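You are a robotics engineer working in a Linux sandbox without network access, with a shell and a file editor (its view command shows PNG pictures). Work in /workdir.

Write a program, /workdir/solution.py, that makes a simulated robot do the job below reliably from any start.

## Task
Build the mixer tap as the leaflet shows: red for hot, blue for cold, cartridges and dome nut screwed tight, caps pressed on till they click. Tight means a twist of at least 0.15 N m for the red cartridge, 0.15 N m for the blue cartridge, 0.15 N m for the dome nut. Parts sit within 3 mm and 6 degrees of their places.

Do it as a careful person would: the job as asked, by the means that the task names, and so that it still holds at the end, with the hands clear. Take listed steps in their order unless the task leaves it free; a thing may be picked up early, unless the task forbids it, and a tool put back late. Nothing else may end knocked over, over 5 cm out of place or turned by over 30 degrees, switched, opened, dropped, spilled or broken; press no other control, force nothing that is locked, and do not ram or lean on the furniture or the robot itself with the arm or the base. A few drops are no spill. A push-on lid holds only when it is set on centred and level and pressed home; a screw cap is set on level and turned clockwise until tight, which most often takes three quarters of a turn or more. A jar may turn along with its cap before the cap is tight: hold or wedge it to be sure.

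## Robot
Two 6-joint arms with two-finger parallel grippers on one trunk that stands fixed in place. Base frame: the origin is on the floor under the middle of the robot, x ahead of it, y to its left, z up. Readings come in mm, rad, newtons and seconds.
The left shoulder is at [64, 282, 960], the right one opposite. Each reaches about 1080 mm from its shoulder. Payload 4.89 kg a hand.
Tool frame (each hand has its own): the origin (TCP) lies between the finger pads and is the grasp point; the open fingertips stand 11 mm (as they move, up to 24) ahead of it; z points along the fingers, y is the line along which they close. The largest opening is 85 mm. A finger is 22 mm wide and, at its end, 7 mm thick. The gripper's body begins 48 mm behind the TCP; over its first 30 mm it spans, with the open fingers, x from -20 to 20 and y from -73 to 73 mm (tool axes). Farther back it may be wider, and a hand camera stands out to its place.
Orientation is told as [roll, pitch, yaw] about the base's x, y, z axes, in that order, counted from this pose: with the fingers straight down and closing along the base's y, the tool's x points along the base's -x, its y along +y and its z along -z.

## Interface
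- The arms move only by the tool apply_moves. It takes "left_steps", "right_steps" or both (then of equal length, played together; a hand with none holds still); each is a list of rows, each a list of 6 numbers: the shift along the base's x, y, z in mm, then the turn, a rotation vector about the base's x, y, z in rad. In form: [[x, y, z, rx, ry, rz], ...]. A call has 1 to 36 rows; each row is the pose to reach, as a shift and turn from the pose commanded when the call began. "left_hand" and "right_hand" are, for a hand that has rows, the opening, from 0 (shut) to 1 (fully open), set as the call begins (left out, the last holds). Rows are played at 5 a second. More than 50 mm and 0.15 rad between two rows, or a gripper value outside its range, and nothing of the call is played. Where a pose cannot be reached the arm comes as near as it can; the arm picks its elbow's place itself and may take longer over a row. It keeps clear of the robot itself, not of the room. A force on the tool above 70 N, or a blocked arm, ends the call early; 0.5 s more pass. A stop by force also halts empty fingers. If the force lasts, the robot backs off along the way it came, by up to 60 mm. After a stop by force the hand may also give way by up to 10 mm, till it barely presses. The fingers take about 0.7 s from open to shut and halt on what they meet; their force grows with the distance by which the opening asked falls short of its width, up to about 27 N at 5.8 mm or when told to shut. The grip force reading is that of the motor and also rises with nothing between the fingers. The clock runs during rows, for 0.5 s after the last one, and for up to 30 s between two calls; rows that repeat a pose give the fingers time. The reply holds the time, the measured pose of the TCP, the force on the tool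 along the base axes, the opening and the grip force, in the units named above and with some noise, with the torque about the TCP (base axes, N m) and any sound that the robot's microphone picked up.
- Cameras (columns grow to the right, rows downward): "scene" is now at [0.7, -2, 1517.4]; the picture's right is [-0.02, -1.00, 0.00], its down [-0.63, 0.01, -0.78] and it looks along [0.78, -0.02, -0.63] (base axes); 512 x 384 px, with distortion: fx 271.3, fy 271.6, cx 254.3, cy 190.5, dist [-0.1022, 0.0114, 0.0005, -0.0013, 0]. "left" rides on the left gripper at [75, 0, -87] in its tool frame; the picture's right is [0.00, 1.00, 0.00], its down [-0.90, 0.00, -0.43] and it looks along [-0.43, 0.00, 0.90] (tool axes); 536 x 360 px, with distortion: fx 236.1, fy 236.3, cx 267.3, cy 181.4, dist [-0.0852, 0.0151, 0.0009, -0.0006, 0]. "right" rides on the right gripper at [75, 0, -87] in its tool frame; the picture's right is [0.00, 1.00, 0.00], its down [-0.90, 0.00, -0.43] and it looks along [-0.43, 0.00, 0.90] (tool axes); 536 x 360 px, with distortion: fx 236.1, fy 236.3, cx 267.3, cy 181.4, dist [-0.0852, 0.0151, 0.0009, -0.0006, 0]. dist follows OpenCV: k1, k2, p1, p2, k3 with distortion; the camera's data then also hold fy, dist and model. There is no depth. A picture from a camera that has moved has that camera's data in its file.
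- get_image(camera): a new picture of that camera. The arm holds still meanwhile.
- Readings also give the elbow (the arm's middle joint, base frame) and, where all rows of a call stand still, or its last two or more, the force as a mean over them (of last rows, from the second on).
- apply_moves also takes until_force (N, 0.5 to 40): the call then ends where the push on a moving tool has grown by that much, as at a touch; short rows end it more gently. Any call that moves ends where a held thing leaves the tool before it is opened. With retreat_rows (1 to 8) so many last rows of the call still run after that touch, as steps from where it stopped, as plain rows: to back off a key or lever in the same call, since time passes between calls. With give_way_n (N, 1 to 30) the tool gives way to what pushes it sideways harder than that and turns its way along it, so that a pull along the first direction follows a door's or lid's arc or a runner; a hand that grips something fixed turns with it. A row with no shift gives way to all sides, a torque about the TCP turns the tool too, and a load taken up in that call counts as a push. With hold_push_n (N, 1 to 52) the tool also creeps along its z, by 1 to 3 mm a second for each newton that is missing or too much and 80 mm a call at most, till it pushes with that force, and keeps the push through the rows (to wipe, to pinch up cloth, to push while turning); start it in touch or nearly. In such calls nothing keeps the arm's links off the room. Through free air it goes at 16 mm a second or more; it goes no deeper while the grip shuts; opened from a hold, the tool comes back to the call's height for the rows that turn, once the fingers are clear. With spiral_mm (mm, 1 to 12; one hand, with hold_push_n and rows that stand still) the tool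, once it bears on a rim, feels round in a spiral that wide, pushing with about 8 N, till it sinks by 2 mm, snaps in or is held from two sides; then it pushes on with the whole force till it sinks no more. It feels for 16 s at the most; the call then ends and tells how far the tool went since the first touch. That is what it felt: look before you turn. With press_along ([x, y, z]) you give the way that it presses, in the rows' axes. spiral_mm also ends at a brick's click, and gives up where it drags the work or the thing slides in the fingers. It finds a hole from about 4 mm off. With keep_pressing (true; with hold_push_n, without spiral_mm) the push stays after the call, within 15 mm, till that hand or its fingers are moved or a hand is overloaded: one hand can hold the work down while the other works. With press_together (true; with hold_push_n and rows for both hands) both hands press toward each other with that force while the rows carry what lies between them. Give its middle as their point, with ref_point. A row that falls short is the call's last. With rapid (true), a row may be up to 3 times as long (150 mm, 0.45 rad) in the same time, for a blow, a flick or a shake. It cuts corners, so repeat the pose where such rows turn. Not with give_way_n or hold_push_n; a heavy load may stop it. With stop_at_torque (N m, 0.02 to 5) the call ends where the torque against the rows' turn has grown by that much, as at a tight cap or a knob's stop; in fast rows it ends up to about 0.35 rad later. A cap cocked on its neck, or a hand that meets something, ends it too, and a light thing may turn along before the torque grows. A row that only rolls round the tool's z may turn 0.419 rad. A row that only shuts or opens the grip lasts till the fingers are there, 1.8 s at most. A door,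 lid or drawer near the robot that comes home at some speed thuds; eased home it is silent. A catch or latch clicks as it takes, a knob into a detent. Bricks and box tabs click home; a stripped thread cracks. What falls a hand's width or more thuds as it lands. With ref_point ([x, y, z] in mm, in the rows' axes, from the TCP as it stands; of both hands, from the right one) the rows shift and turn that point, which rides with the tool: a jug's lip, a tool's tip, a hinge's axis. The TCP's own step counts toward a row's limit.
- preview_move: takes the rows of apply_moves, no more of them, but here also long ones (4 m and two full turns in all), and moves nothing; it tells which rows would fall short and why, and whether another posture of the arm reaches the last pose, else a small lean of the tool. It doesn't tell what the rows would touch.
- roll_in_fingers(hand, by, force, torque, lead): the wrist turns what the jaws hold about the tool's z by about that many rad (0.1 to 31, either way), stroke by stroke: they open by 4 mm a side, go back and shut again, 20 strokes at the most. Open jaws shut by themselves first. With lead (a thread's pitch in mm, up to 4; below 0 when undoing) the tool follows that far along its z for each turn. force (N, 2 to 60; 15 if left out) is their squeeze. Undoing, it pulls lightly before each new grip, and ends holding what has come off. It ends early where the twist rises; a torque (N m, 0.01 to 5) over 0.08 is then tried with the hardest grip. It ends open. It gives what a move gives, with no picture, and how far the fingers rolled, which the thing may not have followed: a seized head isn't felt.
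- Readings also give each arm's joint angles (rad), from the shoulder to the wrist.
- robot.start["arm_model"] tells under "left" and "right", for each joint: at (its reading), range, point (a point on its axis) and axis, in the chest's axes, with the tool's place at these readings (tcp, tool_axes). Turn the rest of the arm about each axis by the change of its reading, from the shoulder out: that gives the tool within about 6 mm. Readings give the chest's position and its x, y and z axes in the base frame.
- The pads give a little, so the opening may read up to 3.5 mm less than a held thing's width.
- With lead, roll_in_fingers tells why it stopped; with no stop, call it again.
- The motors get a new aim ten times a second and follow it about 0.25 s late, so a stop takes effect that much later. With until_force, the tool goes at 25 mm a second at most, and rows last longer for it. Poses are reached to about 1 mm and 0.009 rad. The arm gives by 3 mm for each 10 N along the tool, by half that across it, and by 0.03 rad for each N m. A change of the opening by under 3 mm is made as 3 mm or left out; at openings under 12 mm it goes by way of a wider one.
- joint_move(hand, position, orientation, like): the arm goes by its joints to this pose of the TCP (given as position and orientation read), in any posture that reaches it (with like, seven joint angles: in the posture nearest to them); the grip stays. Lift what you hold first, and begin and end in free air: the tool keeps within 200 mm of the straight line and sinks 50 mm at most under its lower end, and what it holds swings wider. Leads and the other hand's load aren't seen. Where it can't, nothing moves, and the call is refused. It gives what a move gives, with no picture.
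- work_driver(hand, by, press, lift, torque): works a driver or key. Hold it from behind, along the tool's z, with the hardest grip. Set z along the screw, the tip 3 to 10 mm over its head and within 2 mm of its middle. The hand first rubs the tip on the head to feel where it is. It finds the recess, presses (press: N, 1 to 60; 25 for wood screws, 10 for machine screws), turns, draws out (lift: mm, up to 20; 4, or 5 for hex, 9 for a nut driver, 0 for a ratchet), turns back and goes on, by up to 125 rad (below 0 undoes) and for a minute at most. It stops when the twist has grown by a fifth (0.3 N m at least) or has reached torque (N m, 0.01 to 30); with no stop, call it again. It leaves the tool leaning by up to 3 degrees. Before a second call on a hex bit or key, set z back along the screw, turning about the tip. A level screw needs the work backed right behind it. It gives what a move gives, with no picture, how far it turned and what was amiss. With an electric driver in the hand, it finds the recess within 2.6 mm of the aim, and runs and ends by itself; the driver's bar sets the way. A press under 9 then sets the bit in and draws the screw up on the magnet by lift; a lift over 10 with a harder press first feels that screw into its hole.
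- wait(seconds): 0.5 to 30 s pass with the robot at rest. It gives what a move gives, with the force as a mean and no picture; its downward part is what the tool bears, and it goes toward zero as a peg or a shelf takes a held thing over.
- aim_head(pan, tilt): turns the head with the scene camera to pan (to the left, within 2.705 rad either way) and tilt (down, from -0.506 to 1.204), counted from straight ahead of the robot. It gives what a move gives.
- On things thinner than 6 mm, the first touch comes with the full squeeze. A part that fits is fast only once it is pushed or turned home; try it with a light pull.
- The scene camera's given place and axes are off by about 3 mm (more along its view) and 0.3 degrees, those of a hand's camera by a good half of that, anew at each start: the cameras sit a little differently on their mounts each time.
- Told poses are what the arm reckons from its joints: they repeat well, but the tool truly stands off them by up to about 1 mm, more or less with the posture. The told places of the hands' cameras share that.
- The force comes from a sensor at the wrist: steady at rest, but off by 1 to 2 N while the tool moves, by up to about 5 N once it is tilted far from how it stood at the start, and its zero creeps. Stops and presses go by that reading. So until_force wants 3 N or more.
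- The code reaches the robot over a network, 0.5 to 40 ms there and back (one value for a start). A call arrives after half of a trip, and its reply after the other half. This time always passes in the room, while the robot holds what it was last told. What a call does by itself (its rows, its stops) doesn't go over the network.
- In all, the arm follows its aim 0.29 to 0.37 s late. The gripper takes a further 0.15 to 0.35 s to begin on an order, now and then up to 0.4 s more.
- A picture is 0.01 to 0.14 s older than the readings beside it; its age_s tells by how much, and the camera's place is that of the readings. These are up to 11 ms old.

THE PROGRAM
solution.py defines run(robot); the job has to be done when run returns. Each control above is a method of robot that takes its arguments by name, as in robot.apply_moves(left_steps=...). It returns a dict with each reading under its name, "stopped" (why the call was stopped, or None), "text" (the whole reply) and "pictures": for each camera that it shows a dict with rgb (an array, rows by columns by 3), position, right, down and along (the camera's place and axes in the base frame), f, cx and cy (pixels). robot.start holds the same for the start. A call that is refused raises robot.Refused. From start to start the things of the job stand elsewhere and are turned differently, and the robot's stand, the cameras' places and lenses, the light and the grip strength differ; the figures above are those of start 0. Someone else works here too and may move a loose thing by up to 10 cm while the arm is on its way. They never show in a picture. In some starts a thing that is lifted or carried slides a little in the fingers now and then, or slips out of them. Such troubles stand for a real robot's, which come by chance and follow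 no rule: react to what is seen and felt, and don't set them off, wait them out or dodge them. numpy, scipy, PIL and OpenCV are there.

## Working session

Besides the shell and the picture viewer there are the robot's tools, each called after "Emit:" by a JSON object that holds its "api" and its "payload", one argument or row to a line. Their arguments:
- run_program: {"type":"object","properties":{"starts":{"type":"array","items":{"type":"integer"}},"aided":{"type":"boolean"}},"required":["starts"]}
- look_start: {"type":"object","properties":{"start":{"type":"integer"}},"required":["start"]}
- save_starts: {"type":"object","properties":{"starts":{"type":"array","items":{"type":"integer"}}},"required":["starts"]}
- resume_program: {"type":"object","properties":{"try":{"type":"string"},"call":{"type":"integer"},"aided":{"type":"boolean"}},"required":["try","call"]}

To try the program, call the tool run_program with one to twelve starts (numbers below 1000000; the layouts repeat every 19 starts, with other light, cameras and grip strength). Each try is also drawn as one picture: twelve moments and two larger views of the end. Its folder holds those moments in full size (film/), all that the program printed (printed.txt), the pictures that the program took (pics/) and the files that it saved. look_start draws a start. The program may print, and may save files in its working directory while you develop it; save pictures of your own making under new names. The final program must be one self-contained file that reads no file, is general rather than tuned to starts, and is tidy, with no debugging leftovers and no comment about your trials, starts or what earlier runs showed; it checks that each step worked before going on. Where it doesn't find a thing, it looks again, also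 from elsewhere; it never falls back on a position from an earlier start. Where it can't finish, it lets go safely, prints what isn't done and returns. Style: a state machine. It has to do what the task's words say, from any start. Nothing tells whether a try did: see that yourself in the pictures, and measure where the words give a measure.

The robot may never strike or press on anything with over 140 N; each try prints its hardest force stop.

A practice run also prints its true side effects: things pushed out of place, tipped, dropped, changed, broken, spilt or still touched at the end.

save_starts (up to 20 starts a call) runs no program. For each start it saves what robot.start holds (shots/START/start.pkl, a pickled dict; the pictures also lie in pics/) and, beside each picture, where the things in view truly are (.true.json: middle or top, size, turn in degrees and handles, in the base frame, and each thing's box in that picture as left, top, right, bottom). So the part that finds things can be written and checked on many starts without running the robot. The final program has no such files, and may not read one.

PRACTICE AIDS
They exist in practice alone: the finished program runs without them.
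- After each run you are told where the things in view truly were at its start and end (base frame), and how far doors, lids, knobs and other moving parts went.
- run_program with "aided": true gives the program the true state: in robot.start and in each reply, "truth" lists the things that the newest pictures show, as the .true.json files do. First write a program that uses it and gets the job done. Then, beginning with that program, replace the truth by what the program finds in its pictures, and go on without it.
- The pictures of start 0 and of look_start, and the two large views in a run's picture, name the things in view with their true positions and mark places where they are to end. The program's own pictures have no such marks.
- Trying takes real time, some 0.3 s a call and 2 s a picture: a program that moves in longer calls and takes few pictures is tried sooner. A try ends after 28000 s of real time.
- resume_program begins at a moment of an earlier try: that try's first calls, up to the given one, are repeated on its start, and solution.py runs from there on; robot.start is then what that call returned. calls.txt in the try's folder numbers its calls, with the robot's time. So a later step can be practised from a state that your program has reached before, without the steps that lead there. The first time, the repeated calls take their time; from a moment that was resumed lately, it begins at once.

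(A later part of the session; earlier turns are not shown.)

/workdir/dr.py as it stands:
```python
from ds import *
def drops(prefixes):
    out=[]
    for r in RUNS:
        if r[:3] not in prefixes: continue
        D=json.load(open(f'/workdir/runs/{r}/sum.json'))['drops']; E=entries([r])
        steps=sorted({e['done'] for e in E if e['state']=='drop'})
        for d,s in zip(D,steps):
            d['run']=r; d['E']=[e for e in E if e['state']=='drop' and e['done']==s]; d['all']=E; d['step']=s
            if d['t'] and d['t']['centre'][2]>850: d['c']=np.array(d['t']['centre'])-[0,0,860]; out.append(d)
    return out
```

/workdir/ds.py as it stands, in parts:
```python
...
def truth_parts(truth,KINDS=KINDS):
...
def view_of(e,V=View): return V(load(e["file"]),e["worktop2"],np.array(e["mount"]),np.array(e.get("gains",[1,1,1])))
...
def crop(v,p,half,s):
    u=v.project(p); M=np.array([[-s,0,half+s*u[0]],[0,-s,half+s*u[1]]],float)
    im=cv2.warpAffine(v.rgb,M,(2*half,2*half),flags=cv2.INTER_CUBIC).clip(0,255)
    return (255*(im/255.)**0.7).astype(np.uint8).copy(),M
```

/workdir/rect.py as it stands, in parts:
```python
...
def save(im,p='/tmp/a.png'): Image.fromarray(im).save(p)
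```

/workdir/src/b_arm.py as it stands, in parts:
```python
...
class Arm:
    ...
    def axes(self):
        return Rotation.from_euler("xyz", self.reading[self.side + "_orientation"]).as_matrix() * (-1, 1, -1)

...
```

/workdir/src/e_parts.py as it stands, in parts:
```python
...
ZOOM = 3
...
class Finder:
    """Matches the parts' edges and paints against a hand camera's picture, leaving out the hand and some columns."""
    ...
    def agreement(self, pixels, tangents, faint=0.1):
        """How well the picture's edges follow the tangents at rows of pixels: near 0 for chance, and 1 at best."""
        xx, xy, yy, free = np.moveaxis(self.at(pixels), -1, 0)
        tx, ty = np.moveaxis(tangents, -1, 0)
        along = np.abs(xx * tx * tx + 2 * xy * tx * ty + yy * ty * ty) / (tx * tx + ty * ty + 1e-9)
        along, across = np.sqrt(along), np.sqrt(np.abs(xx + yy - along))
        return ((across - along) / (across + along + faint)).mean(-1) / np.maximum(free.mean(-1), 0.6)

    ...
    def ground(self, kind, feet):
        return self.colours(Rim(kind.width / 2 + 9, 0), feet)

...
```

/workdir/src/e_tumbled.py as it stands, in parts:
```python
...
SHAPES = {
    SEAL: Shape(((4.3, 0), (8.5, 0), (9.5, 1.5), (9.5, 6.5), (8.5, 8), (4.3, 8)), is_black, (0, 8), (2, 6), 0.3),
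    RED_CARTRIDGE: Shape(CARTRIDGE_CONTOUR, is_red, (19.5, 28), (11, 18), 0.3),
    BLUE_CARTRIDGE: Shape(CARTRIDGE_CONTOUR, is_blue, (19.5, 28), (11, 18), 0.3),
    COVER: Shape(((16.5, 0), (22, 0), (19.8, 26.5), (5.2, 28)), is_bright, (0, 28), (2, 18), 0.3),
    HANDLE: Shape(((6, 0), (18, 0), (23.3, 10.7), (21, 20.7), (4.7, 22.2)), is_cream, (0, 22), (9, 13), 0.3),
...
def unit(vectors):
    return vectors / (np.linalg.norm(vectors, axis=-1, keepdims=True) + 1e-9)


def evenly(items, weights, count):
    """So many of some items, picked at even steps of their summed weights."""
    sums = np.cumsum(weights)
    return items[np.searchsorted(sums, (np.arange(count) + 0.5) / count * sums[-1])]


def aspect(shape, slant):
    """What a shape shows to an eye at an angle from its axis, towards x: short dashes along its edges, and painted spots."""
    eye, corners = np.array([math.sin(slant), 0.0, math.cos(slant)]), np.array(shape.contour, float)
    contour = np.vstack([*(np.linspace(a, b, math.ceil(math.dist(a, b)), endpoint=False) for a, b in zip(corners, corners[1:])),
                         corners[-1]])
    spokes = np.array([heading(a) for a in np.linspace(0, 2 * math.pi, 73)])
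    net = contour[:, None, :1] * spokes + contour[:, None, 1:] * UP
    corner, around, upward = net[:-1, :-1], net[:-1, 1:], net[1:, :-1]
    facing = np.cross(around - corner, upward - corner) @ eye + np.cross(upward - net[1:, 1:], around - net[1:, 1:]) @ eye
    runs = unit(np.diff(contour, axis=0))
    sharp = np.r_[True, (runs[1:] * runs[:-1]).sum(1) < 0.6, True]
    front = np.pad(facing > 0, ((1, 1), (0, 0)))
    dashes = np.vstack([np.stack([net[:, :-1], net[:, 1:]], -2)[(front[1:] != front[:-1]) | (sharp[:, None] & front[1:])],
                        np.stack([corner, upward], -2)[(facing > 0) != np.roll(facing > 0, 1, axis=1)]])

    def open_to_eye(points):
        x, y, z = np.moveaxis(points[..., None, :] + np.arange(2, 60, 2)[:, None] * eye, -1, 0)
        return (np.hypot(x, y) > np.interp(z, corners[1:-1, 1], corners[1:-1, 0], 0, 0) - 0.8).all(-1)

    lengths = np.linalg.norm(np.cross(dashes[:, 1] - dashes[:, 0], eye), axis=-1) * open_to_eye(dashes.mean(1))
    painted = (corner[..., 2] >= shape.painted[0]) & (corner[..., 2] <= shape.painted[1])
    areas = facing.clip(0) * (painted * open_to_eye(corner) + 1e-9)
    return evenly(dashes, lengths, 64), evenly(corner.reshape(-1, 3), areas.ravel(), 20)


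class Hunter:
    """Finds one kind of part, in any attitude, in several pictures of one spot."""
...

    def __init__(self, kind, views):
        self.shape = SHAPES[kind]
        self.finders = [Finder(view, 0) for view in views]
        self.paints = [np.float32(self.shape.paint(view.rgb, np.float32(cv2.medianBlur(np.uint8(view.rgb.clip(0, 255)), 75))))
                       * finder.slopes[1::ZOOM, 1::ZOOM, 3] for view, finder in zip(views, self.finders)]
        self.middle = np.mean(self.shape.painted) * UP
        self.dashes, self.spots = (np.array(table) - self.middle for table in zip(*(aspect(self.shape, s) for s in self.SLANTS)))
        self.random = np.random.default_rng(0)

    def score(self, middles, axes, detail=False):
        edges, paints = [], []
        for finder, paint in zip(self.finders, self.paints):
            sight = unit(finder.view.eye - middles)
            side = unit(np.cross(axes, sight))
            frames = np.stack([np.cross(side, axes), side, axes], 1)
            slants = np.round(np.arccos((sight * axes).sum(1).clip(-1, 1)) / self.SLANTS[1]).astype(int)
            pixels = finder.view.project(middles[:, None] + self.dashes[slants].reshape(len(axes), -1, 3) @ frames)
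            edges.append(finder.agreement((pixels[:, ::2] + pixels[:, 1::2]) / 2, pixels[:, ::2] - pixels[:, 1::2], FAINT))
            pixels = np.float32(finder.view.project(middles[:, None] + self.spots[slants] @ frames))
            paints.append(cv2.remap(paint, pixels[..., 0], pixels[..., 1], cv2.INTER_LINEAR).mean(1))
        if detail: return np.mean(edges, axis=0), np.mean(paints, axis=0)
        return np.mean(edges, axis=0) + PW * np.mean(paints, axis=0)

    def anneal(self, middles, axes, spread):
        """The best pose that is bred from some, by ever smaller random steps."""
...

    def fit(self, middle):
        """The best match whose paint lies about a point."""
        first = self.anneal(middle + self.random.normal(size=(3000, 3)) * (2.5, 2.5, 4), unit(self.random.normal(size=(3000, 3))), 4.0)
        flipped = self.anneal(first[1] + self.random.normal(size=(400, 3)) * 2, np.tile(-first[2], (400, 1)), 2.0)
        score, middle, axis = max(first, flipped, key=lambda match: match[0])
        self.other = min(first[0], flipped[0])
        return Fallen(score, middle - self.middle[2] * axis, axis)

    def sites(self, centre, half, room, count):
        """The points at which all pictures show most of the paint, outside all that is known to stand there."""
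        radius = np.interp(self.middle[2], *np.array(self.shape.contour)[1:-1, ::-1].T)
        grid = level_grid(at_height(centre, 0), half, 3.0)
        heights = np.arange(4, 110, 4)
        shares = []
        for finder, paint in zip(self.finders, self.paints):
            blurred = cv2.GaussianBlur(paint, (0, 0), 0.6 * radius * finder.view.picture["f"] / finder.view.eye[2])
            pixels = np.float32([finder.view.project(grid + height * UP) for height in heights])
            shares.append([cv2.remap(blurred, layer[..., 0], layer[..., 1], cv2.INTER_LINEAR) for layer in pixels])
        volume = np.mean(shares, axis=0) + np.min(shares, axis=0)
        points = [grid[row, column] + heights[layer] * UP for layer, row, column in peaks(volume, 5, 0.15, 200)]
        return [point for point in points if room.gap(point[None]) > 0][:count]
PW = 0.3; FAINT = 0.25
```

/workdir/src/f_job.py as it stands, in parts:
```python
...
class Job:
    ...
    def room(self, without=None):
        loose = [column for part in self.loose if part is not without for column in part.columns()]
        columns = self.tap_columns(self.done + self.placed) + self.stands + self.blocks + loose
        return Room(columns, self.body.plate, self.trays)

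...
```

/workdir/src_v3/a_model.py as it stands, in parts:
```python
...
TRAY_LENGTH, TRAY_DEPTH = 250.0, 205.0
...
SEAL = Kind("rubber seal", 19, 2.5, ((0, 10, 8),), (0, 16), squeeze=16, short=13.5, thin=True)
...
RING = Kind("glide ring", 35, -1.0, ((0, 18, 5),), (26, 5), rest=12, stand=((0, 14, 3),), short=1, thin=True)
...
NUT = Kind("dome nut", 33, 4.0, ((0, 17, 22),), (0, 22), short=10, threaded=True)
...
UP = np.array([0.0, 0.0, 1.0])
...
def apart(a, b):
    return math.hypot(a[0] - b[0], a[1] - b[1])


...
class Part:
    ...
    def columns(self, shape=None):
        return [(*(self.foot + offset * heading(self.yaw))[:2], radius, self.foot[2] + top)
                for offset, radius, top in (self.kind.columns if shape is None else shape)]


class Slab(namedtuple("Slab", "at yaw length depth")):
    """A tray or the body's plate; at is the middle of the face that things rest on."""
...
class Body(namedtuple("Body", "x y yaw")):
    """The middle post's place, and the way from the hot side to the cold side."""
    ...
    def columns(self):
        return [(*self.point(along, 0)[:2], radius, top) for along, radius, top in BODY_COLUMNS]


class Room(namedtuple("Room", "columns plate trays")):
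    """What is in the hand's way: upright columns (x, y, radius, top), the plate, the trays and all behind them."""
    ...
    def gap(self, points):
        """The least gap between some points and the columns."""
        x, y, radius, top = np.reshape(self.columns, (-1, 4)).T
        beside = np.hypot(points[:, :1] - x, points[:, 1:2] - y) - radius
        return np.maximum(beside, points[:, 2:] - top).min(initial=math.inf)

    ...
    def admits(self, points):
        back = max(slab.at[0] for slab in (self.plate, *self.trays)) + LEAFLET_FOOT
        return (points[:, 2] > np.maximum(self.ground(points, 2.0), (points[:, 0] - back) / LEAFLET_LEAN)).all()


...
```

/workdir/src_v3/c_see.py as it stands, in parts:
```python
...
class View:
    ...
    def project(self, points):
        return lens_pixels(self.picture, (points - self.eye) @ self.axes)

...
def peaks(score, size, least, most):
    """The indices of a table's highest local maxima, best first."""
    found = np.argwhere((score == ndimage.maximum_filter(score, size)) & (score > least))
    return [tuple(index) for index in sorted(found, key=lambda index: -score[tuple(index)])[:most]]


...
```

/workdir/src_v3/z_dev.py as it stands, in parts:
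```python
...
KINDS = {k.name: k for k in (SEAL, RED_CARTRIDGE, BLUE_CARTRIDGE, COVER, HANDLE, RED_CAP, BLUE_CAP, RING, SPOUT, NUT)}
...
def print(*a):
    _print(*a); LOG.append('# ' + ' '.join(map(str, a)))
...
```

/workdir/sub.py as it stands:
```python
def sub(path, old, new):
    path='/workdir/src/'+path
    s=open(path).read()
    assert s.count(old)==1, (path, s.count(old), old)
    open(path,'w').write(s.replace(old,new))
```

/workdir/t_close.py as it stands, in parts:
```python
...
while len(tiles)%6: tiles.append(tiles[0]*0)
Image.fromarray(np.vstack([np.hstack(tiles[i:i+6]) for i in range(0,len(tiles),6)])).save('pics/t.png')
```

```bash
cd /workdir; python - <<'E'
from sub import sub
sub('e_tumbled.py','return evenly(dashes, lengths, 64), evenly(corner.reshape(-1, 3), areas.ravel(), 20)','return evenly(dashes, lengths, 72), evenly(corner.reshape(-1, 3), areas.ravel(), 20), lengths.sum()')
sub('e_tumbled.py','''        self.dashes, self.spots = (np.array(table) - self.middle for table in zip(*(aspect(self.shape, s) for s in self.SLANTS)))
''','''        dashes, spots, lengths = map(np.array, zip(*(aspect(self.shape, slant) for slant in self.SLANTS)))
        self.dashes, self.spots, self.lengths = dashes - self.middle, spots - self.middle, lengths / lengths.mean()
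''')
sub('e_tumbled.py','''            edges.append(finder.agreement((pixels[:, ::2] + pixels[:, 1::2]) / 2, pixels[:, ::2] - pixels[:, 1::2], FAINT))
''','''            agreement = finder.agreement((pixels[:, ::2] + pixels[:, 1::2]) / 2, pixels[:, ::2] - pixels[:, 1::2], FAINT)
            edges.append(THETA + (agreement - THETA) * self.lengths[slants])
''')
sub('e_tumbled.py','PW = 0.3;','THETA = 0.08; PW = 0.2;')
sub('e_tumbled.py','''        first = self.anneal(middle + self.random.normal(size=(3000, 3)) * (2.5, 2.5, 4), unit(self.random.normal(size=(3000, 3))), 4.0)
''','''        axes = unit(self.random.normal(size=(4000, 3)) * np.where(np.arange(4000)[:, None] % 3, 1, UP))
        middles = middle + self.random.normal(size=(4000, 3)) * (0.2, 0.2, 0.3) * self.radius
        under = self.underside(axes)
        resting = room.ground(middles) + under
        middles[:, 2] = np.where(np.arange(4000) % 2, resting, np.maximum(middles[:, 2], resting))
        first = self.anneal(middles, axes, 4.0)
''')
sub('e_tumbled.py','def fit(self, middle):','''def underside(self, axes):
        """How far a part reaches down from the middle of its paint."""
        radii, heights = np.array(self.shape.contour).T
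        return (np.hypot(axes[:, :1], axes[:, 1:2]) * radii - axes[:, 2:] * (heights - self.middle[2])).max(1)

    def fit(self, middle, room):''')
sub('e_tumbled.py','''        radius = np.interp(self.middle[2], *np.array(self.shape.contour)[1:-1, ::-1].T)
''','')
sub('e_tumbled.py','0.6 * radius *','0.6 * self.radius *')
sub('e_tumbled.py','''        self.random = np''','''        self.radius = np.interp(self.middle[2], *np.array(self.shape.contour)[1:-1, ::-1].T)
        self.random = np''')
E
cat > t_fit.py <<'E'
from dr import *
import sys,time,pickle
from multiprocessing import Pool
from PIL import Image
exec(src('e'))
MODE=sys.argv[2]
D=[d for d in drops(['021']) if (len(d['E'])==6 or MODE=='far') and any(a in d['name'] for a in sys.argv[1].split(','))]
def room_of(d):
    e=d['E'][0]; b=Body(*e['body']); cols=b.columns()
    first=next(x for x in d['all'] if len(x['loose'])>=13)
    for n,f,y,s in first['loose']: cols+=Part(KINDS[n],np.array(f),y).columns(KINDS[n].stand)
    seen={(t['name'],tuple(t['centre'])):t for x in d['E'] for t in x['truth'] or []}
    for t in seen.values():
        if t['name'] in KINDS and not (t['name']==d['name'] and apart(t['centre'],d['c'])<3):
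            if t['tilt']<5: cols+=truth_parts([t])[0].columns()
            else: cols.append((*t['centre'][:2],max(t['size'][:2])/2*0.9 if 'spout' not in t['name'] else 20,t['centre'][2]-860+t['size'][2]/2))
    return Room(cols,b.plate,[Slab(np.array(t[:3]),t[3],TRAY_LENGTH,TRAY_DEPTH) for t in e['trays']])
def draw(H,f,v,c,s):
    im,M=crop(v,c,75,s); mid=f.foot+H.middle[2]*f.axis
    sight=unit(v.eye-mid); side=unit(np.cross(f.axis,sight)); fr=np.array([np.cross(side,f.axis),side,f.axis])
    px=v.project(mid+H.dashes[int(round(math.acos(sight@f.axis)/H.SLANTS[1]))].mean(1)@fr)
    for p in px@M[:,:2].T+M[:,2]: cv2.circle(im,(int(p[0]+.5),int(p[1]+.5)),1,(255,0,255),-1)
    return im
def one(i):
    d=D[i]; k=KINDS[d['name']]; V=[view_of(e) for e in {'far':d['E'][:3],'near':d['E'][3:],'all':d['E']}[MODE]]
    H=Hunter(k,V); room=room_of(d)
    S=H.sites(np.array(d['at']),170,room,6) if MODE=='far' else H.sites(d['c'],20,room,2)
    F=[]
    for s in S:
        f=H.fit(s,room); F.append((f,H.other,s))
    F=[f for f in F if room.gap((f[0].foot+f[0].axis*k.height/2)[None])>-1]
    if not F: return f"{d['run']} {d['step']} {k.name} no site",np.hstack([crop(v,d['c'],75,2.5)[0] for v in V[-3:]]),None
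    f,other,s=max(F,key=lambda f:f[0].score); rank=[x[0] is f for x in F].index(True)
    cen=lambda f:f.foot+f.axis*k.height/2
    c=cen(f); tilt=math.degrees(math.acos(f.axis[2])); tt=d['t']['tilt']
    if k in(SEAL,RING): tilt,tt=min(tilt,180-tilt),min(tt,180-tt)
    e,p=H.score((f.foot+H.middle[2]*f.axis)[None],f.axis[None],True)
    right=[x[0].score for x in F if np.linalg.norm(cen(x[0])-d['c'])<8]; wrong=[x[0].score for x in F if np.linalg.norm(cen(x[0])-d['c'])>15]
    bad=np.linalg.norm(c-d['c'])>4 or abs(tilt-tt)>15
    im=np.hstack([draw(H,f,v,c if MODE=='far' else d['c'],2.0 if k.height>20 and k is not NUT else 2.8) for v in V[-3:]]); cv2.putText(im,f"{d['run'][-2:]}/{d['step']} t{tt} {tilt:.0f}",(2,12),0,.45,(255,255,0),1)
    return f"{d['run'][-2:]}/{d['step']:2} {k.name[:6]:6} tilt {tt:3} {tilt:3.0f} err {np.linalg.norm(c-d['c']):4.1f} #{rank} e {e[0]:.2f} p {p[0]:.2f} flip {f.score-other:.2f} right {max(right,default=0):.2f} wrong {max(wrong,default=0):.2f} fell {apart(d['c'],d['at']):.0f} {'BAD' if bad else ''}",im,(d['run'],d['step'],f.foot,f.axis,bad)
t=time.time()
with Pool(2) as P: R=P.map(one,range(len(D)))
for r in sorted(R,key=lambda r:r[0][6:12]):
    if len(sys.argv)>3 or r[2] is None or r[2][-1]: print(r[0])
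print('bad',sum(r[2] is None or r[2][-1] for r in R),'of',len(R),round(time.time()-t),'s')
rows=[r[1] for r in R if r[2] is None or r[2][-1]][:27]
while len(rows)%3 or not rows: rows.append(R[0][1]*0)
Image.fromarray(np.vstack([np.hstack(rows[i:i+3]) for i in range(0,len(rows),3)])).save('pics/t.png')
pickle.dump([r[2] for r in R],open(f'fits_{MODE}.pkl','wb'))
E
export OMP_NUM_THREADS=1 OPENBLAS_NUM_THREADS=1; python t_fit.py "cartridge,cover,tap handle,nut,ring,seal,cap" far v
```

```text
30/ 3 blue c tilt 101 124 err  4.9 #0 e 0.13 p 0.62 flip 0.11 right 0.25 wrong 0.13 fell 120 BAD
31/ 3 blue c tilt 101 111 err  2.1 #0 e 0.14 p 0.95 flip 0.16 right 0.33 wrong 0.22 fell 67 
32/ 3 blue c tilt 101  90 err  1.9 #1 e 0.19 p 0.72 flip 0.18 right 0.34 wrong 0.32 fell 55 
34/ 3 blue c tilt  82  73 err  1.6 #0 e 0.19 p 0.79 flip 0.13 right 0.35 wrong 0.20 fell 97 
35/ 3 blue c tilt   0   2 err  0.3 #5 e 0.29 p 0.79 flip 0.17 right 0.44 wrong 0.17 fell 41 
36/ 3 blue c tilt 101  86 err  4.0 #1 e 0.18 p 0.75 flip 0.18 right 0.33 wrong 0.29 fell 43 BAD
37/ 3 blue c tilt   0   1 err  1.0 #0 e 0.25 p 0.80 flip 0.14 right 0.41 wrong 0.16 fell 62 
30/ 9 blue h tilt 106  83 err  2.9 #1 e 0.26 p 1.00 flip 0.02 right 0.46 wrong 0.41 fell 37 BAD
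31/ 9 blue h tilt   0 162 err  2.0 #0 e 0.30 p 0.97 flip 0.01 right 0.49 wrong 0.40 fell 21 BAD
32/ 9 blue h tilt   0   3 err  1.7 #0 e 0.20 p 0.96 flip 0.01 right 0.39 wrong 0.28 fell 74 
33/ 9 blue h tilt  90  91 err  2.3 #0 e 0.28 p 0.98 flip 0.02 right 0.47 wrong 0.32 fell 47 
34/ 9 blue h tilt   0  10 err  2.1 #5 e 0.26 p 0.99 flip 0.01 right 0.46 wrong 0.20 fell 27 
35/ 9 blue h tilt   0   9 err  1.3 #0 e 0.29 p 1.00 flip 0.01 right 0.49 wrong 0.23 fell 21 
36/ 9 blue h tilt   0   7 err  3.3 #0 e 0.23 p 0.99 flip 0.02 right 0.43 wrong 0.34 fell 30 
37/ 9 blue h tilt   0  10 err  2.4 #0 e 0.29 p 1.00 flip 0.01 right 0.49 wrong 0.29 fell 11 
30/ 5 chrome tilt   0   5 err  2.6 #3 e 0.35 p 0.71 flip 0.13 right 0.49 wrong 0.40 fell 40 
31/ 4 chrome tilt   0  77 err 149.9 #1 e 0.24 p 0.59 flip 0.07 right 0.00 wrong 0.36 fell 40 BAD
31/ 5 chrome tilt   0   8 err  1.7 #0 e 0.36 p 0.75 flip 0.13 right 0.51 wrong 0.44 fell 35 
32/ 4 chrome tilt  92  86 err 138.2 #1 e 0.21 p 0.70 flip 0.05 right 0.00 wrong 0.35 fell 138 BAD
32/ 5 chrome tilt   0   5 err  2.2 #0 e 0.34 p 0.72 flip 0.15 right 0.48 wrong 0.25 fell 36 
34/ 4 chrome tilt  24  12 err  3.9 #0 e 0.25 p 0.72 flip 0.07 right 0.40 wrong 0.30 fell 37 
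34/ 5 chrome tilt   0  69 err 71.1 #0 e 0.33 p 0.89 flip 0.06 right 0.50 wrong 0.51 fell 20 BAD
35/ 4 chrome tilt 153  80 err 138.3 #0 e 0.25 p 0.63 flip 0.06 right 0.00 wrong 0.37 fell 46 BAD
35/ 5 chrome tilt   0   2 err  1.6 #0 e 0.37 p 0.66 flip 0.16 right 0.50 wrong 0.32 fell 20 
36/ 4 chrome tilt 125 122 err  4.1 #1 e 0.22 p 0.66 flip 0.06 right 0.35 wrong 0.32 fell 61 BAD
36/ 5 chrome tilt   0   0 err  1.5 #0 e 0.36 p 0.67 flip 0.13 right 0.49 wrong 0.29 fell 23 
37/ 5 chrome tilt  12  14 err  1.8 #0 e 0.39 p 0.66 flip 0.17 right 0.53 wrong 0.34 fell 4 
32/13 dome n tilt  43  90 err 131.1 #0 e 0.23 p 0.97 flip 0.10 right 0.40 wrong 0.42 fell 51 BAD
33/13 dome n tilt  23  66 err 137.4 #3 e 0.24 p 0.66 flip 0.10 right 0.00 wrong 0.38 fell 47 BAD
34/13 dome n tilt   0  74 err  4.2 #0 e 0.16 p 0.78 flip 0.03 right 0.32 wrong 0.24 fell 26 BAD
35/13 dome n tilt 180 180 err  1.0 #2 e 0.47 p 0.83 flip 0.18 right 0.64 wrong 0.43 fell 37 
36/13 dome n tilt  27  78 err 119.1 #0 e 0.26 p 0.98 flip 0.12 right 0.35 wrong 0.46 fell 15 BAD
37/13 dome n tilt  14  90 err 125.3 #1 e 0.27 p 0.87 flip 0.13 right 0.00 wrong 0.45 fell 16 BAD
30/10 glide  tilt   0   3 err  1.8 #3 e 0.67 p 0.97 flip 0.00 right 0.86 wrong 0.41 fell 27 
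30/12 glide  tilt   0   9 err  1.7 #1 e 0.60 p 0.94 flip 0.00 right 0.79 wrong 0.37 fell 35 
31/10 glide  tilt  10  18 err  0.6 #5 e 0.43 p 0.98 flip 0.02 right 0.63 wrong 0.40 fell 4 
31/12 glide  tilt  18  80 err 148.5 #2 e 0.20 p 0.93 flip 0.00 right 0.00 wrong 0.38 fell 20 BAD
32/10 glide  tilt  32  31 err  1.2 #5 e 0.54 p 0.95 flip 0.00 right 0.73 wrong 0.41 fell 19 
33/10 glide  tilt  23  83 err 86.2 #2 e 0.23 p 0.95 flip 0.00 right 0.00 wrong 0.42 fell 22 BAD
33/12 glide  tilt  28  83 err 127.7 #2 e 0.23 p 0.98 flip 0.00 right 0.00 wrong 0.43 fell 42 BAD
34/10 glide  tilt  21  62 err 105.1 #0 e 0.27 p 0.72 flip 0.00 right 0.00 wrong 0.41 fell 25 BAD
34/12 glide  tilt  17  76 err 135.5 #0 e 0.20 p 0.98 flip 0.01 right 0.00 wrong 0.40 fell 78 BAD
35/10 glide  tilt  37  75 err 154.0 #3 e 0.24 p 0.73 flip 0.01 right 0.00 wrong 0.38 fell 31 BAD
35/12 glide  tilt   0   4 err  0.9 #2 e 0.63 p 0.97 flip 0.00 right 0.83 wrong 0.43 fell 50 
36/10 glide  tilt  36  77 err 132.4 #0 e 0.22 p 0.93 flip 0.01 right 0.00 wrong 0.41 fell 15 BAD
37/10 glide  tilt  32  82 err 149.2 #5 e 0.21 p 0.94 flip 0.00 right 0.00 wrong 0.40 fell 21 BAD
37/12 glide  tilt   0   0 err  0.7 #2 e 0.53 p 0.97 flip 0.00 right 0.73 wrong 0.39 fell 62 
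30/ 2 red ca tilt   0   0 err  2.1 #0 e 0.22 p 0.94 flip 0.11 right 0.41 wrong 0.34 fell 17 
31/ 2 red ca tilt  99  94 err  0.6 #0 e 0.17 p 0.90 flip 0.18 right 0.35 wrong 0.21 fell 41 
32/ 2 red ca tilt  31  27 err  2.4 #0 e 0.18 p 0.98 flip 0.11 right 0.38 wrong 0.30 fell 60 
34/ 2 red ca tilt 101  97 err  2.1 #0 e 0.20 p 0.89 flip 0.20 right 0.38 wrong 0.22 fell 42 
35/ 2 red ca tilt   0   1 err  1.5 #0 e 0.31 p 0.94 flip 0.17 right 0.50 wrong 0.22 fell 53 
36/ 2 red ca tilt  41  38 err  2.5 #4 e 0.18 p 0.98 flip 0.13 right 0.38 wrong 0.31 fell 49 
37/ 2 red ca tilt  31  29 err  0.9 #0 e 0.23 p 0.98 flip 0.13 right 0.43 wrong 0.29 fell 19 
31/ 8 red ha tilt   0   5 err  1.1 #5 e 0.34 p 1.00 flip 0.02 right 0.54 wrong 0.20 fell 2 
34/ 8 red ha tilt  90  93 err  1.5 #0 e 0.20 p 0.99 flip 0.01 right 0.39 wrong 0.33 fell 13 
35/ 8 red ha tilt  90  85 err  3.9 #5 e 0.28 p 0.99 flip 0.01 right 0.48 wrong 0.19 fell 42 
36/ 8 red ha tilt 180 175 err  2.4 #0 e 0.40 p 0.99 flip 0.11 right 0.60 wrong 0.18 fell 31 
37/ 8 red ha tilt 180 173 err  2.0 #2 e 0.46 p 0.97 flip 0.12 right 0.66 wrong 0.17 fell 37 
30/ 0 rubber tilt   0  10 err  1.2 #0 e 0.34 p 0.99 flip 0.00 right 0.53 wrong 0.33 fell 63 
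31/ 0 rubber tilt   0   9 err  1.3 #0 e 0.29 p 1.00 flip 0.00 right 0.49 wrong 0.38 fell 43 
31/ 1 rubber tilt   0   5 err  0.6 #3 e 0.42 p 0.84 flip 0.02 right 0.59 wrong 0.43 fell 74 
32/ 0 rubber tilt   0  16 err  2.4 #0 e 0.21 p 0.97 flip 0.01 right 0.40 wrong 0.31 fell 2 BAD
32/ 1 rubber tilt   0   5 err  1.8 #3 e 0.27 p 0.85 flip 0.02 right 0.44 wrong 0.34 fell 60 
34/ 0 rubber tilt  90  75 err 123.3 #0 e 0.21 p 0.94 flip 0.01 right 0.39 wrong 0.40 fell 26 BAD
34/ 1 rubber tilt   0   7 err  1.9 #0 e 0.29 p 1.00 flip 0.00 right 0.49 wrong 0.38 fell 12 
35/ 0 rubber tilt   0   6 err  0.7 #4 e 0.31 p 0.91 flip 0.00 right 0.49 wrong 0.43 fell 18 
35/ 1 rubber tilt  90  87 err  0.2 #1 e 0.24 p 0.98 flip 0.01 right 0.44 wrong 0.39 fell 71 
36/ 0 rubber tilt  90  82 err 40.6 #1 e 0.19 p 0.97 flip 0.00 right 0.00 wrong 0.39 fell 46 BAD
36/ 1 rubber tilt  51  49 err  2.3 #1 e 0.21 p 0.99 flip 0.01 right 0.41 wrong 0.39 fell 23 
37/ 0 rubber tilt   0   3 err  0.7 #1 e 0.33 p 1.00 flip 0.00 right 0.53 wrong 0.40 fell 19 
37/ 1 rubber tilt   0  11 err  1.7 #1 e 0.27 p 0.90 flip 0.01 right 0.45 wrong 0.34 fell 63 
30/ 7 tap ha tilt   0   3 err  2.2 #0 e 0.32 p 0.91 flip 0.04 right 0.50 wrong 0.21 fell 33 
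31/ 6 tap ha tilt 180 177 err  1.9 #0 e 0.41 p 0.84 flip 0.08 right 0.58 wrong 0.27 fell 71 
31/ 7 tap ha tilt 180 174 err  1.4 #0 e 0.43 p 0.87 flip 0.07 right 0.60 wrong 0.24 fell 135 
32/ 6 tap ha tilt 151 152 err  1.6 #0 e 0.29 p 0.84 flip 0.03 right 0.46 wrong 0.20 fell 62 
34/ 6 tap ha tilt   0   8 err  1.6 #0 e 0.34 p 0.86 flip 0.03 right 0.51 wrong 0.23 fell 65 
34/ 7 tap ha tilt  32  27 err  1.9 #0 e 0.37 p 0.95 flip 0.05 right 0.57 wrong 0.22 fell 19 
35/ 6 tap ha tilt 158 162 err  0.9 #0 e 0.45 p 0.95 flip 0.06 right 0.64 wrong 0.22 fell 44 
36/ 6 tap ha tilt 164 170 err  1.6 #0 e 0.36 p 0.94 flip 0.02 right 0.54 wrong 0.22 fell 31 
36/ 7 tap ha tilt  22  25 err  1.2 #0 e 0.26 p 0.72 flip 0.01 right 0.40 wrong 0.18 fell 132 
37/ 6 tap ha tilt   0   5 err  1.3 #0 e 0.37 p 0.86 flip 0.05 right 0.55 wrong 0.20 fell 6 
37/ 7 tap ha tilt  90  93 err  2.2 #0 e 0.33 p 0.86 flip 0.02 right 0.51 wrong 0.22 fell 56 
bad 25 of 83 140 s
```

```bash
cd /workdir; python - <<'E'
import re
s=open('src/e_tumbled.py').read()
a=s.index('    def __init__(self, kind, views):'); b=s.index('    def score(')
s=s[:a]+'''    def __init__(self, kind, views):
        self.shape = SHAPES[kind]
        self.middle = np.mean(self.shape.painted) * UP
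        self.radius = np.interp(self.middle[2], *np.array(self.shape.contour)[1:-1, ::-1].T)
        dashes, spots, lengths = map(np.array, zip(*(aspect(self.shape, slant) for slant in self.SLANTS)))
        self.dashes, self.spots, self.lengths = dashes - self.middle, spots - self.middle, lengths / lengths.mean()
        self.finders = [Finder(view, 0) for view in views]
        self.paints = [self.paint_map(finder) for finder in self.finders]
        self.random = np.random.default_rng(0)

    def blurred(self, picture, view, radii):
        return cv2.GaussianBlur(picture, (0, 0), radii * self.radius * view.picture["f"] / view.eye[2])

    def paint_map(self, finder):
        """Where a picture has the part's colour, unless all around has it too."""
        rgb = finder.view.rgb
        paint = np.float32(self.shape.paint(rgb, np.float32(cv2.medianBlur(np.uint8(rgb.clip(0, 255)), 75))))
        paint *= finder.slopes[1::ZOOM, 1::ZOOM, 3]
        return paint - self.blurred(paint, finder.view, 2.0)

'''+s[b:]
a=s.index('        shares = []'); b=s.index('THETA = ')
s=s[:a]+'''        shares = []
        for finder, paint in zip(self.finders, self.paints):
            blurred = self.blurred(paint, finder.view, 0.6)
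            pixels = np.float32([finder.view.project(grid + height * UP) for height in heights])
            shares.append([cv2.remap(blurred, layer[..., 0], layer[..., 1], cv2.INTER_LINEAR) for layer in pixels])
        sites = []
        for layer, row, column in peaks(np.mean(shares, axis=0) + np.min(shares, axis=0), 3, 0.12, 300):
            site = grid[row, column] + heights[layer] * UP
            if room.gap(site[None]) > 0 and room.admits(site[None] + (self.radius, 0, 9)) and all(math.dist(site, other) > self.radius for other in sites):
                sites.append(site)
        return sites[:count]
'''+s[b:]
open('src/e_tumbled.py','w').write(s)
E
sed -i 's/170,room,6)/170,room,10)/' t_fit.py; sed -i 's/PW = 0.2/PW = 0.25/' src/e_tumbled.py
export OMP_NUM_THREADS=1 OPENBLAS_NUM_THREADS=1; python t_fit.py "cover,nut,ring,seal" far v
```

```text
30/ 5 chrome tilt   0   5 err  2.7 #0 e 0.34 p 0.49 flip 0.14 right 0.47 wrong 0.34 fell 40 
31/ 4 chrome tilt   0  78 err 152.1 #1 e 0.24 p 0.41 flip 0.05 right 0.00 wrong 0.34 fell 40 BAD
31/ 5 chrome tilt   0   7 err  1.7 #0 e 0.36 p 0.51 flip 0.15 right 0.49 wrong 0.36 fell 35 
32/ 4 chrome tilt  92  86 err 136.2 #2 e 0.22 p 0.40 flip 0.05 right 0.00 wrong 0.32 fell 138 BAD
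32/ 5 chrome tilt   0   6 err  2.3 #0 e 0.33 p 0.49 flip 0.16 right 0.46 wrong 0.22 fell 36 
34/ 4 chrome tilt  24  22 err  0.7 #0 e 0.29 p 0.40 flip 0.09 right 0.39 wrong 0.33 fell 37 
34/ 5 chrome tilt   0  68 err 68.2 #5 e 0.32 p 0.54 flip 0.03 right 0.46 wrong 0.46 fell 20 BAD
35/ 4 chrome tilt 153  97 err 106.6 #6 e 0.23 p 0.36 flip 0.01 right 0.00 wrong 0.32 fell 46 BAD
35/ 5 chrome tilt   0   2 err  1.1 #0 e 0.37 p 0.50 flip 0.17 right 0.50 wrong 0.31 fell 20 
36/ 4 chrome tilt 125 124 err  5.2 #1 e 0.22 p 0.42 flip 0.05 right 0.32 wrong 0.29 fell 61 BAD
36/ 5 chrome tilt   0  17 err  3.4 #4 e 0.37 p 0.47 flip 0.15 right 0.49 wrong 0.30 fell 23 BAD
37/ 5 chrome tilt  12  15 err  2.1 #0 e 0.39 p 0.40 flip 0.17 right 0.49 wrong 0.37 fell 4 
32/13 dome n tilt  43  80 err 121.7 #0 e 0.25 p 0.64 flip 0.11 right 0.38 wrong 0.40 fell 51 BAD
33/13 dome n tilt  23  61 err 133.0 #2 e 0.23 p 0.49 flip 0.08 right 0.00 wrong 0.36 fell 47 BAD
34/13 dome n tilt   0  71 err 156.1 #6 e 0.34 p 0.45 flip 0.24 right 0.32 wrong 0.45 fell 26 BAD
35/13 dome n tilt 180 180 err  1.0 #1 e 0.47 p 0.51 flip 0.17 right 0.60 wrong 0.36 fell 37 
36/13 dome n tilt  27  78 err 119.3 #0 e 0.26 p 0.65 flip 0.13 right 0.33 wrong 0.43 fell 15 BAD
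37/13 dome n tilt  14 159 err 119.6 #2 e 0.38 p 0.49 flip 0.06 right 0.00 wrong 0.50 fell 16 BAD
30/10 glide  tilt   0   3 err  1.9 #0 e 0.67 p 0.82 flip 0.00 right 0.87 wrong 0.38 fell 27 
30/12 glide  tilt   0   8 err  1.7 #1 e 0.61 p 0.73 flip 0.00 right 0.79 wrong 0.36 fell 35 
31/10 glide  tilt  10  12 err 74.3 #3 e 0.28 p 0.70 flip 0.00 right 0.00 wrong 0.45 fell 4 BAD
31/12 glide  tilt  18  17 err  1.1 #1 e 0.49 p 0.73 flip 0.00 right 0.67 wrong 0.35 fell 20 
32/10 glide  tilt  32  31 err  1.1 #6 e 0.54 p 0.79 flip 0.01 right 0.74 wrong 0.40 fell 19 
33/10 glide  tilt  23  83 err 86.1 #2 e 0.23 p 0.75 flip 0.00 right 0.00 wrong 0.41 fell 22 BAD
33/12 glide  tilt  28  83 err 127.9 #2 e 0.23 p 0.75 flip 0.00 right 0.00 wrong 0.42 fell 42 BAD
34/10 glide  tilt  21  74 err 128.5 #5 e 0.20 p 0.50 flip 0.02 right 0.00 wrong 0.32 fell 25 BAD
34/12 glide  tilt  17  77 err 187.7 #6 e 0.17 p 0.48 flip 0.00 right 0.00 wrong 0.29 fell 78 BAD
35/10 glide  tilt  37  75 err 152.8 #1 e 0.23 p 0.52 flip 0.01 right 0.00 wrong 0.36 fell 31 BAD
35/12 glide  tilt   0  75 err 123.8 #0 e 0.26 p 0.58 flip 0.01 right 0.00 wrong 0.40 fell 50 BAD
36/10 glide  tilt  36  76 err 118.3 #0 e 0.22 p 0.71 flip 0.02 right 0.00 wrong 0.40 fell 15 BAD
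37/10 glide  tilt  32  29 err  1.0 #8 e 0.54 p 0.78 flip 0.01 right 0.73 wrong 0.40 fell 21 
37/12 glide  tilt   0   0 err  1.5 #3 e 0.53 p 0.78 flip 0.00 right 0.73 wrong 0.37 fell 62 
30/ 0 rubber tilt   0  12 err  1.3 #0 e 0.34 p 0.71 flip 0.00 right 0.51 wrong 0.31 fell 63 
31/ 0 rubber tilt   0   9 err  1.3 #8 e 0.28 p 0.76 flip 0.00 right 0.47 wrong 0.33 fell 43 
31/ 1 rubber tilt   0   4 err  0.8 #0 e 0.42 p 0.74 flip 0.02 right 0.61 wrong 0.39 fell 74 
32/ 0 rubber tilt   0  16 err  2.4 #0 e 0.21 p 0.79 flip 0.00 right 0.40 wrong 0.30 fell 2 BAD
32/ 1 rubber tilt   0   5 err  1.7 #0 e 0.27 p 0.71 flip 0.02 right 0.45 wrong 0.31 fell 60 
34/ 0 rubber tilt  90  75 err 123.5 #0 e 0.21 p 0.57 flip 0.01 right 0.35 wrong 0.35 fell 26 BAD
34/ 1 rubber tilt   0   5 err  1.6 #0 e 0.29 p 0.68 flip 0.00 right 0.46 wrong 0.35 fell 12 
35/ 0 rubber tilt   0   6 err  0.6 #3 e 0.31 p 0.66 flip 0.00 right 0.48 wrong 0.38 fell 18 
35/ 1 rubber tilt  90  87 err  0.6 #0 e 0.24 p 0.62 flip 0.01 right 0.40 wrong 0.36 fell 71 
36/ 0 rubber tilt  90  66 err 127.2 #7 e 0.20 p 0.62 flip 0.02 right 0.00 wrong 0.36 fell 46 BAD
36/ 1 rubber tilt  51  54 err  2.1 #0 e 0.21 p 0.67 flip 0.01 right 0.37 wrong 0.37 fell 23 
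37/ 0 rubber tilt   0   2 err  0.8 #0 e 0.33 p 0.79 flip 0.00 right 0.52 wrong 0.39 fell 19 
37/ 1 rubber tilt   0  11 err  1.9 #0 e 0.27 p 0.74 flip 0.01 right 0.45 wrong 0.32 fell 63 
bad 22 of 45 124 s
```

```bash
cd /workdir; cat > t_sites.py <<'E'
import sys
s=open('t_fit.py').read().split('def one(i)')[0]; want=sys.argv[1].split(','); sys.argv=['', 'a,e,i','far']; exec(s)
rows=[]
for w in want:
    d=next(d for d in D if f"{d['run'][-2:]}/{d['step']}"==w); k=KINDS[d['name']]; V=[view_of(e) for e in d['E'][:3]]
    H=Hunter(k,V); room=room_of(d); S=H.sites(np.array(d['at']),170,room,10)
    print(w,d['c'],[s.round().astype(int).tolist() for s in S])
    v=V[1]; im=(255*(v.rgb.clip(0,255)/255)**0.7).astype(np.uint8); p=np.dstack([(H.paints[1]*127+128).clip(0,255).astype(np.uint8)]*3)
    for i,s in enumerate(S): cv2.putText(im,str(i),tuple(v.project(s).astype(int)+[-4,4]),0,.4,(255,0,255),1)
    cv2.circle(im,tuple(v.project(d['c']).astype(int)),22,(255,255,0),1)
    rows.append(np.hstack([im,p])[:300])
Image.fromarray(np.vstack(rows)).save('pics/t.png')
E
python t_sites.py 33/12,37/13,35/4,35/12
```

```text
33/12 [780. -24.  22.] [[913, -63, 24], [919, -114, 8], [913, -18, 16], [667, 9, 4], [763, -30, 20], [754, 111, 12], [814, 102, 76], [763, -24, 84], [811, 96, 100], [913, -132, 20]]
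37/13 [ 809. -195.   19.] [[920, -114, 4], [923, -222, 16], [764, -87, 20], [848, -108, 108], [668, -237, 4], [674, -240, 20], [884, -297, 108], [920, -270, 96], [842, -138, 108], [677, -144, 12]]
35/4 [785.  79.  24.] [[916, 56, 36], [682, 53, 4], [898, 65, 84], [703, 20, 48], [874, 50, 108], [880, 41, 84], [829, -10, 88], [844, -82, 108], [811, 14, 80], [748, 26, 24]]
35/12 [ 795. -255.   14.] [[909, -193, 24], [786, -238, 16], [834, -433, 56], [897, -199, 52], [726, -184, 96], [669, -229, 4], [804, -310, 108], [723, -313, 100], [885, -256, 108], [672, -268, 8]]
```

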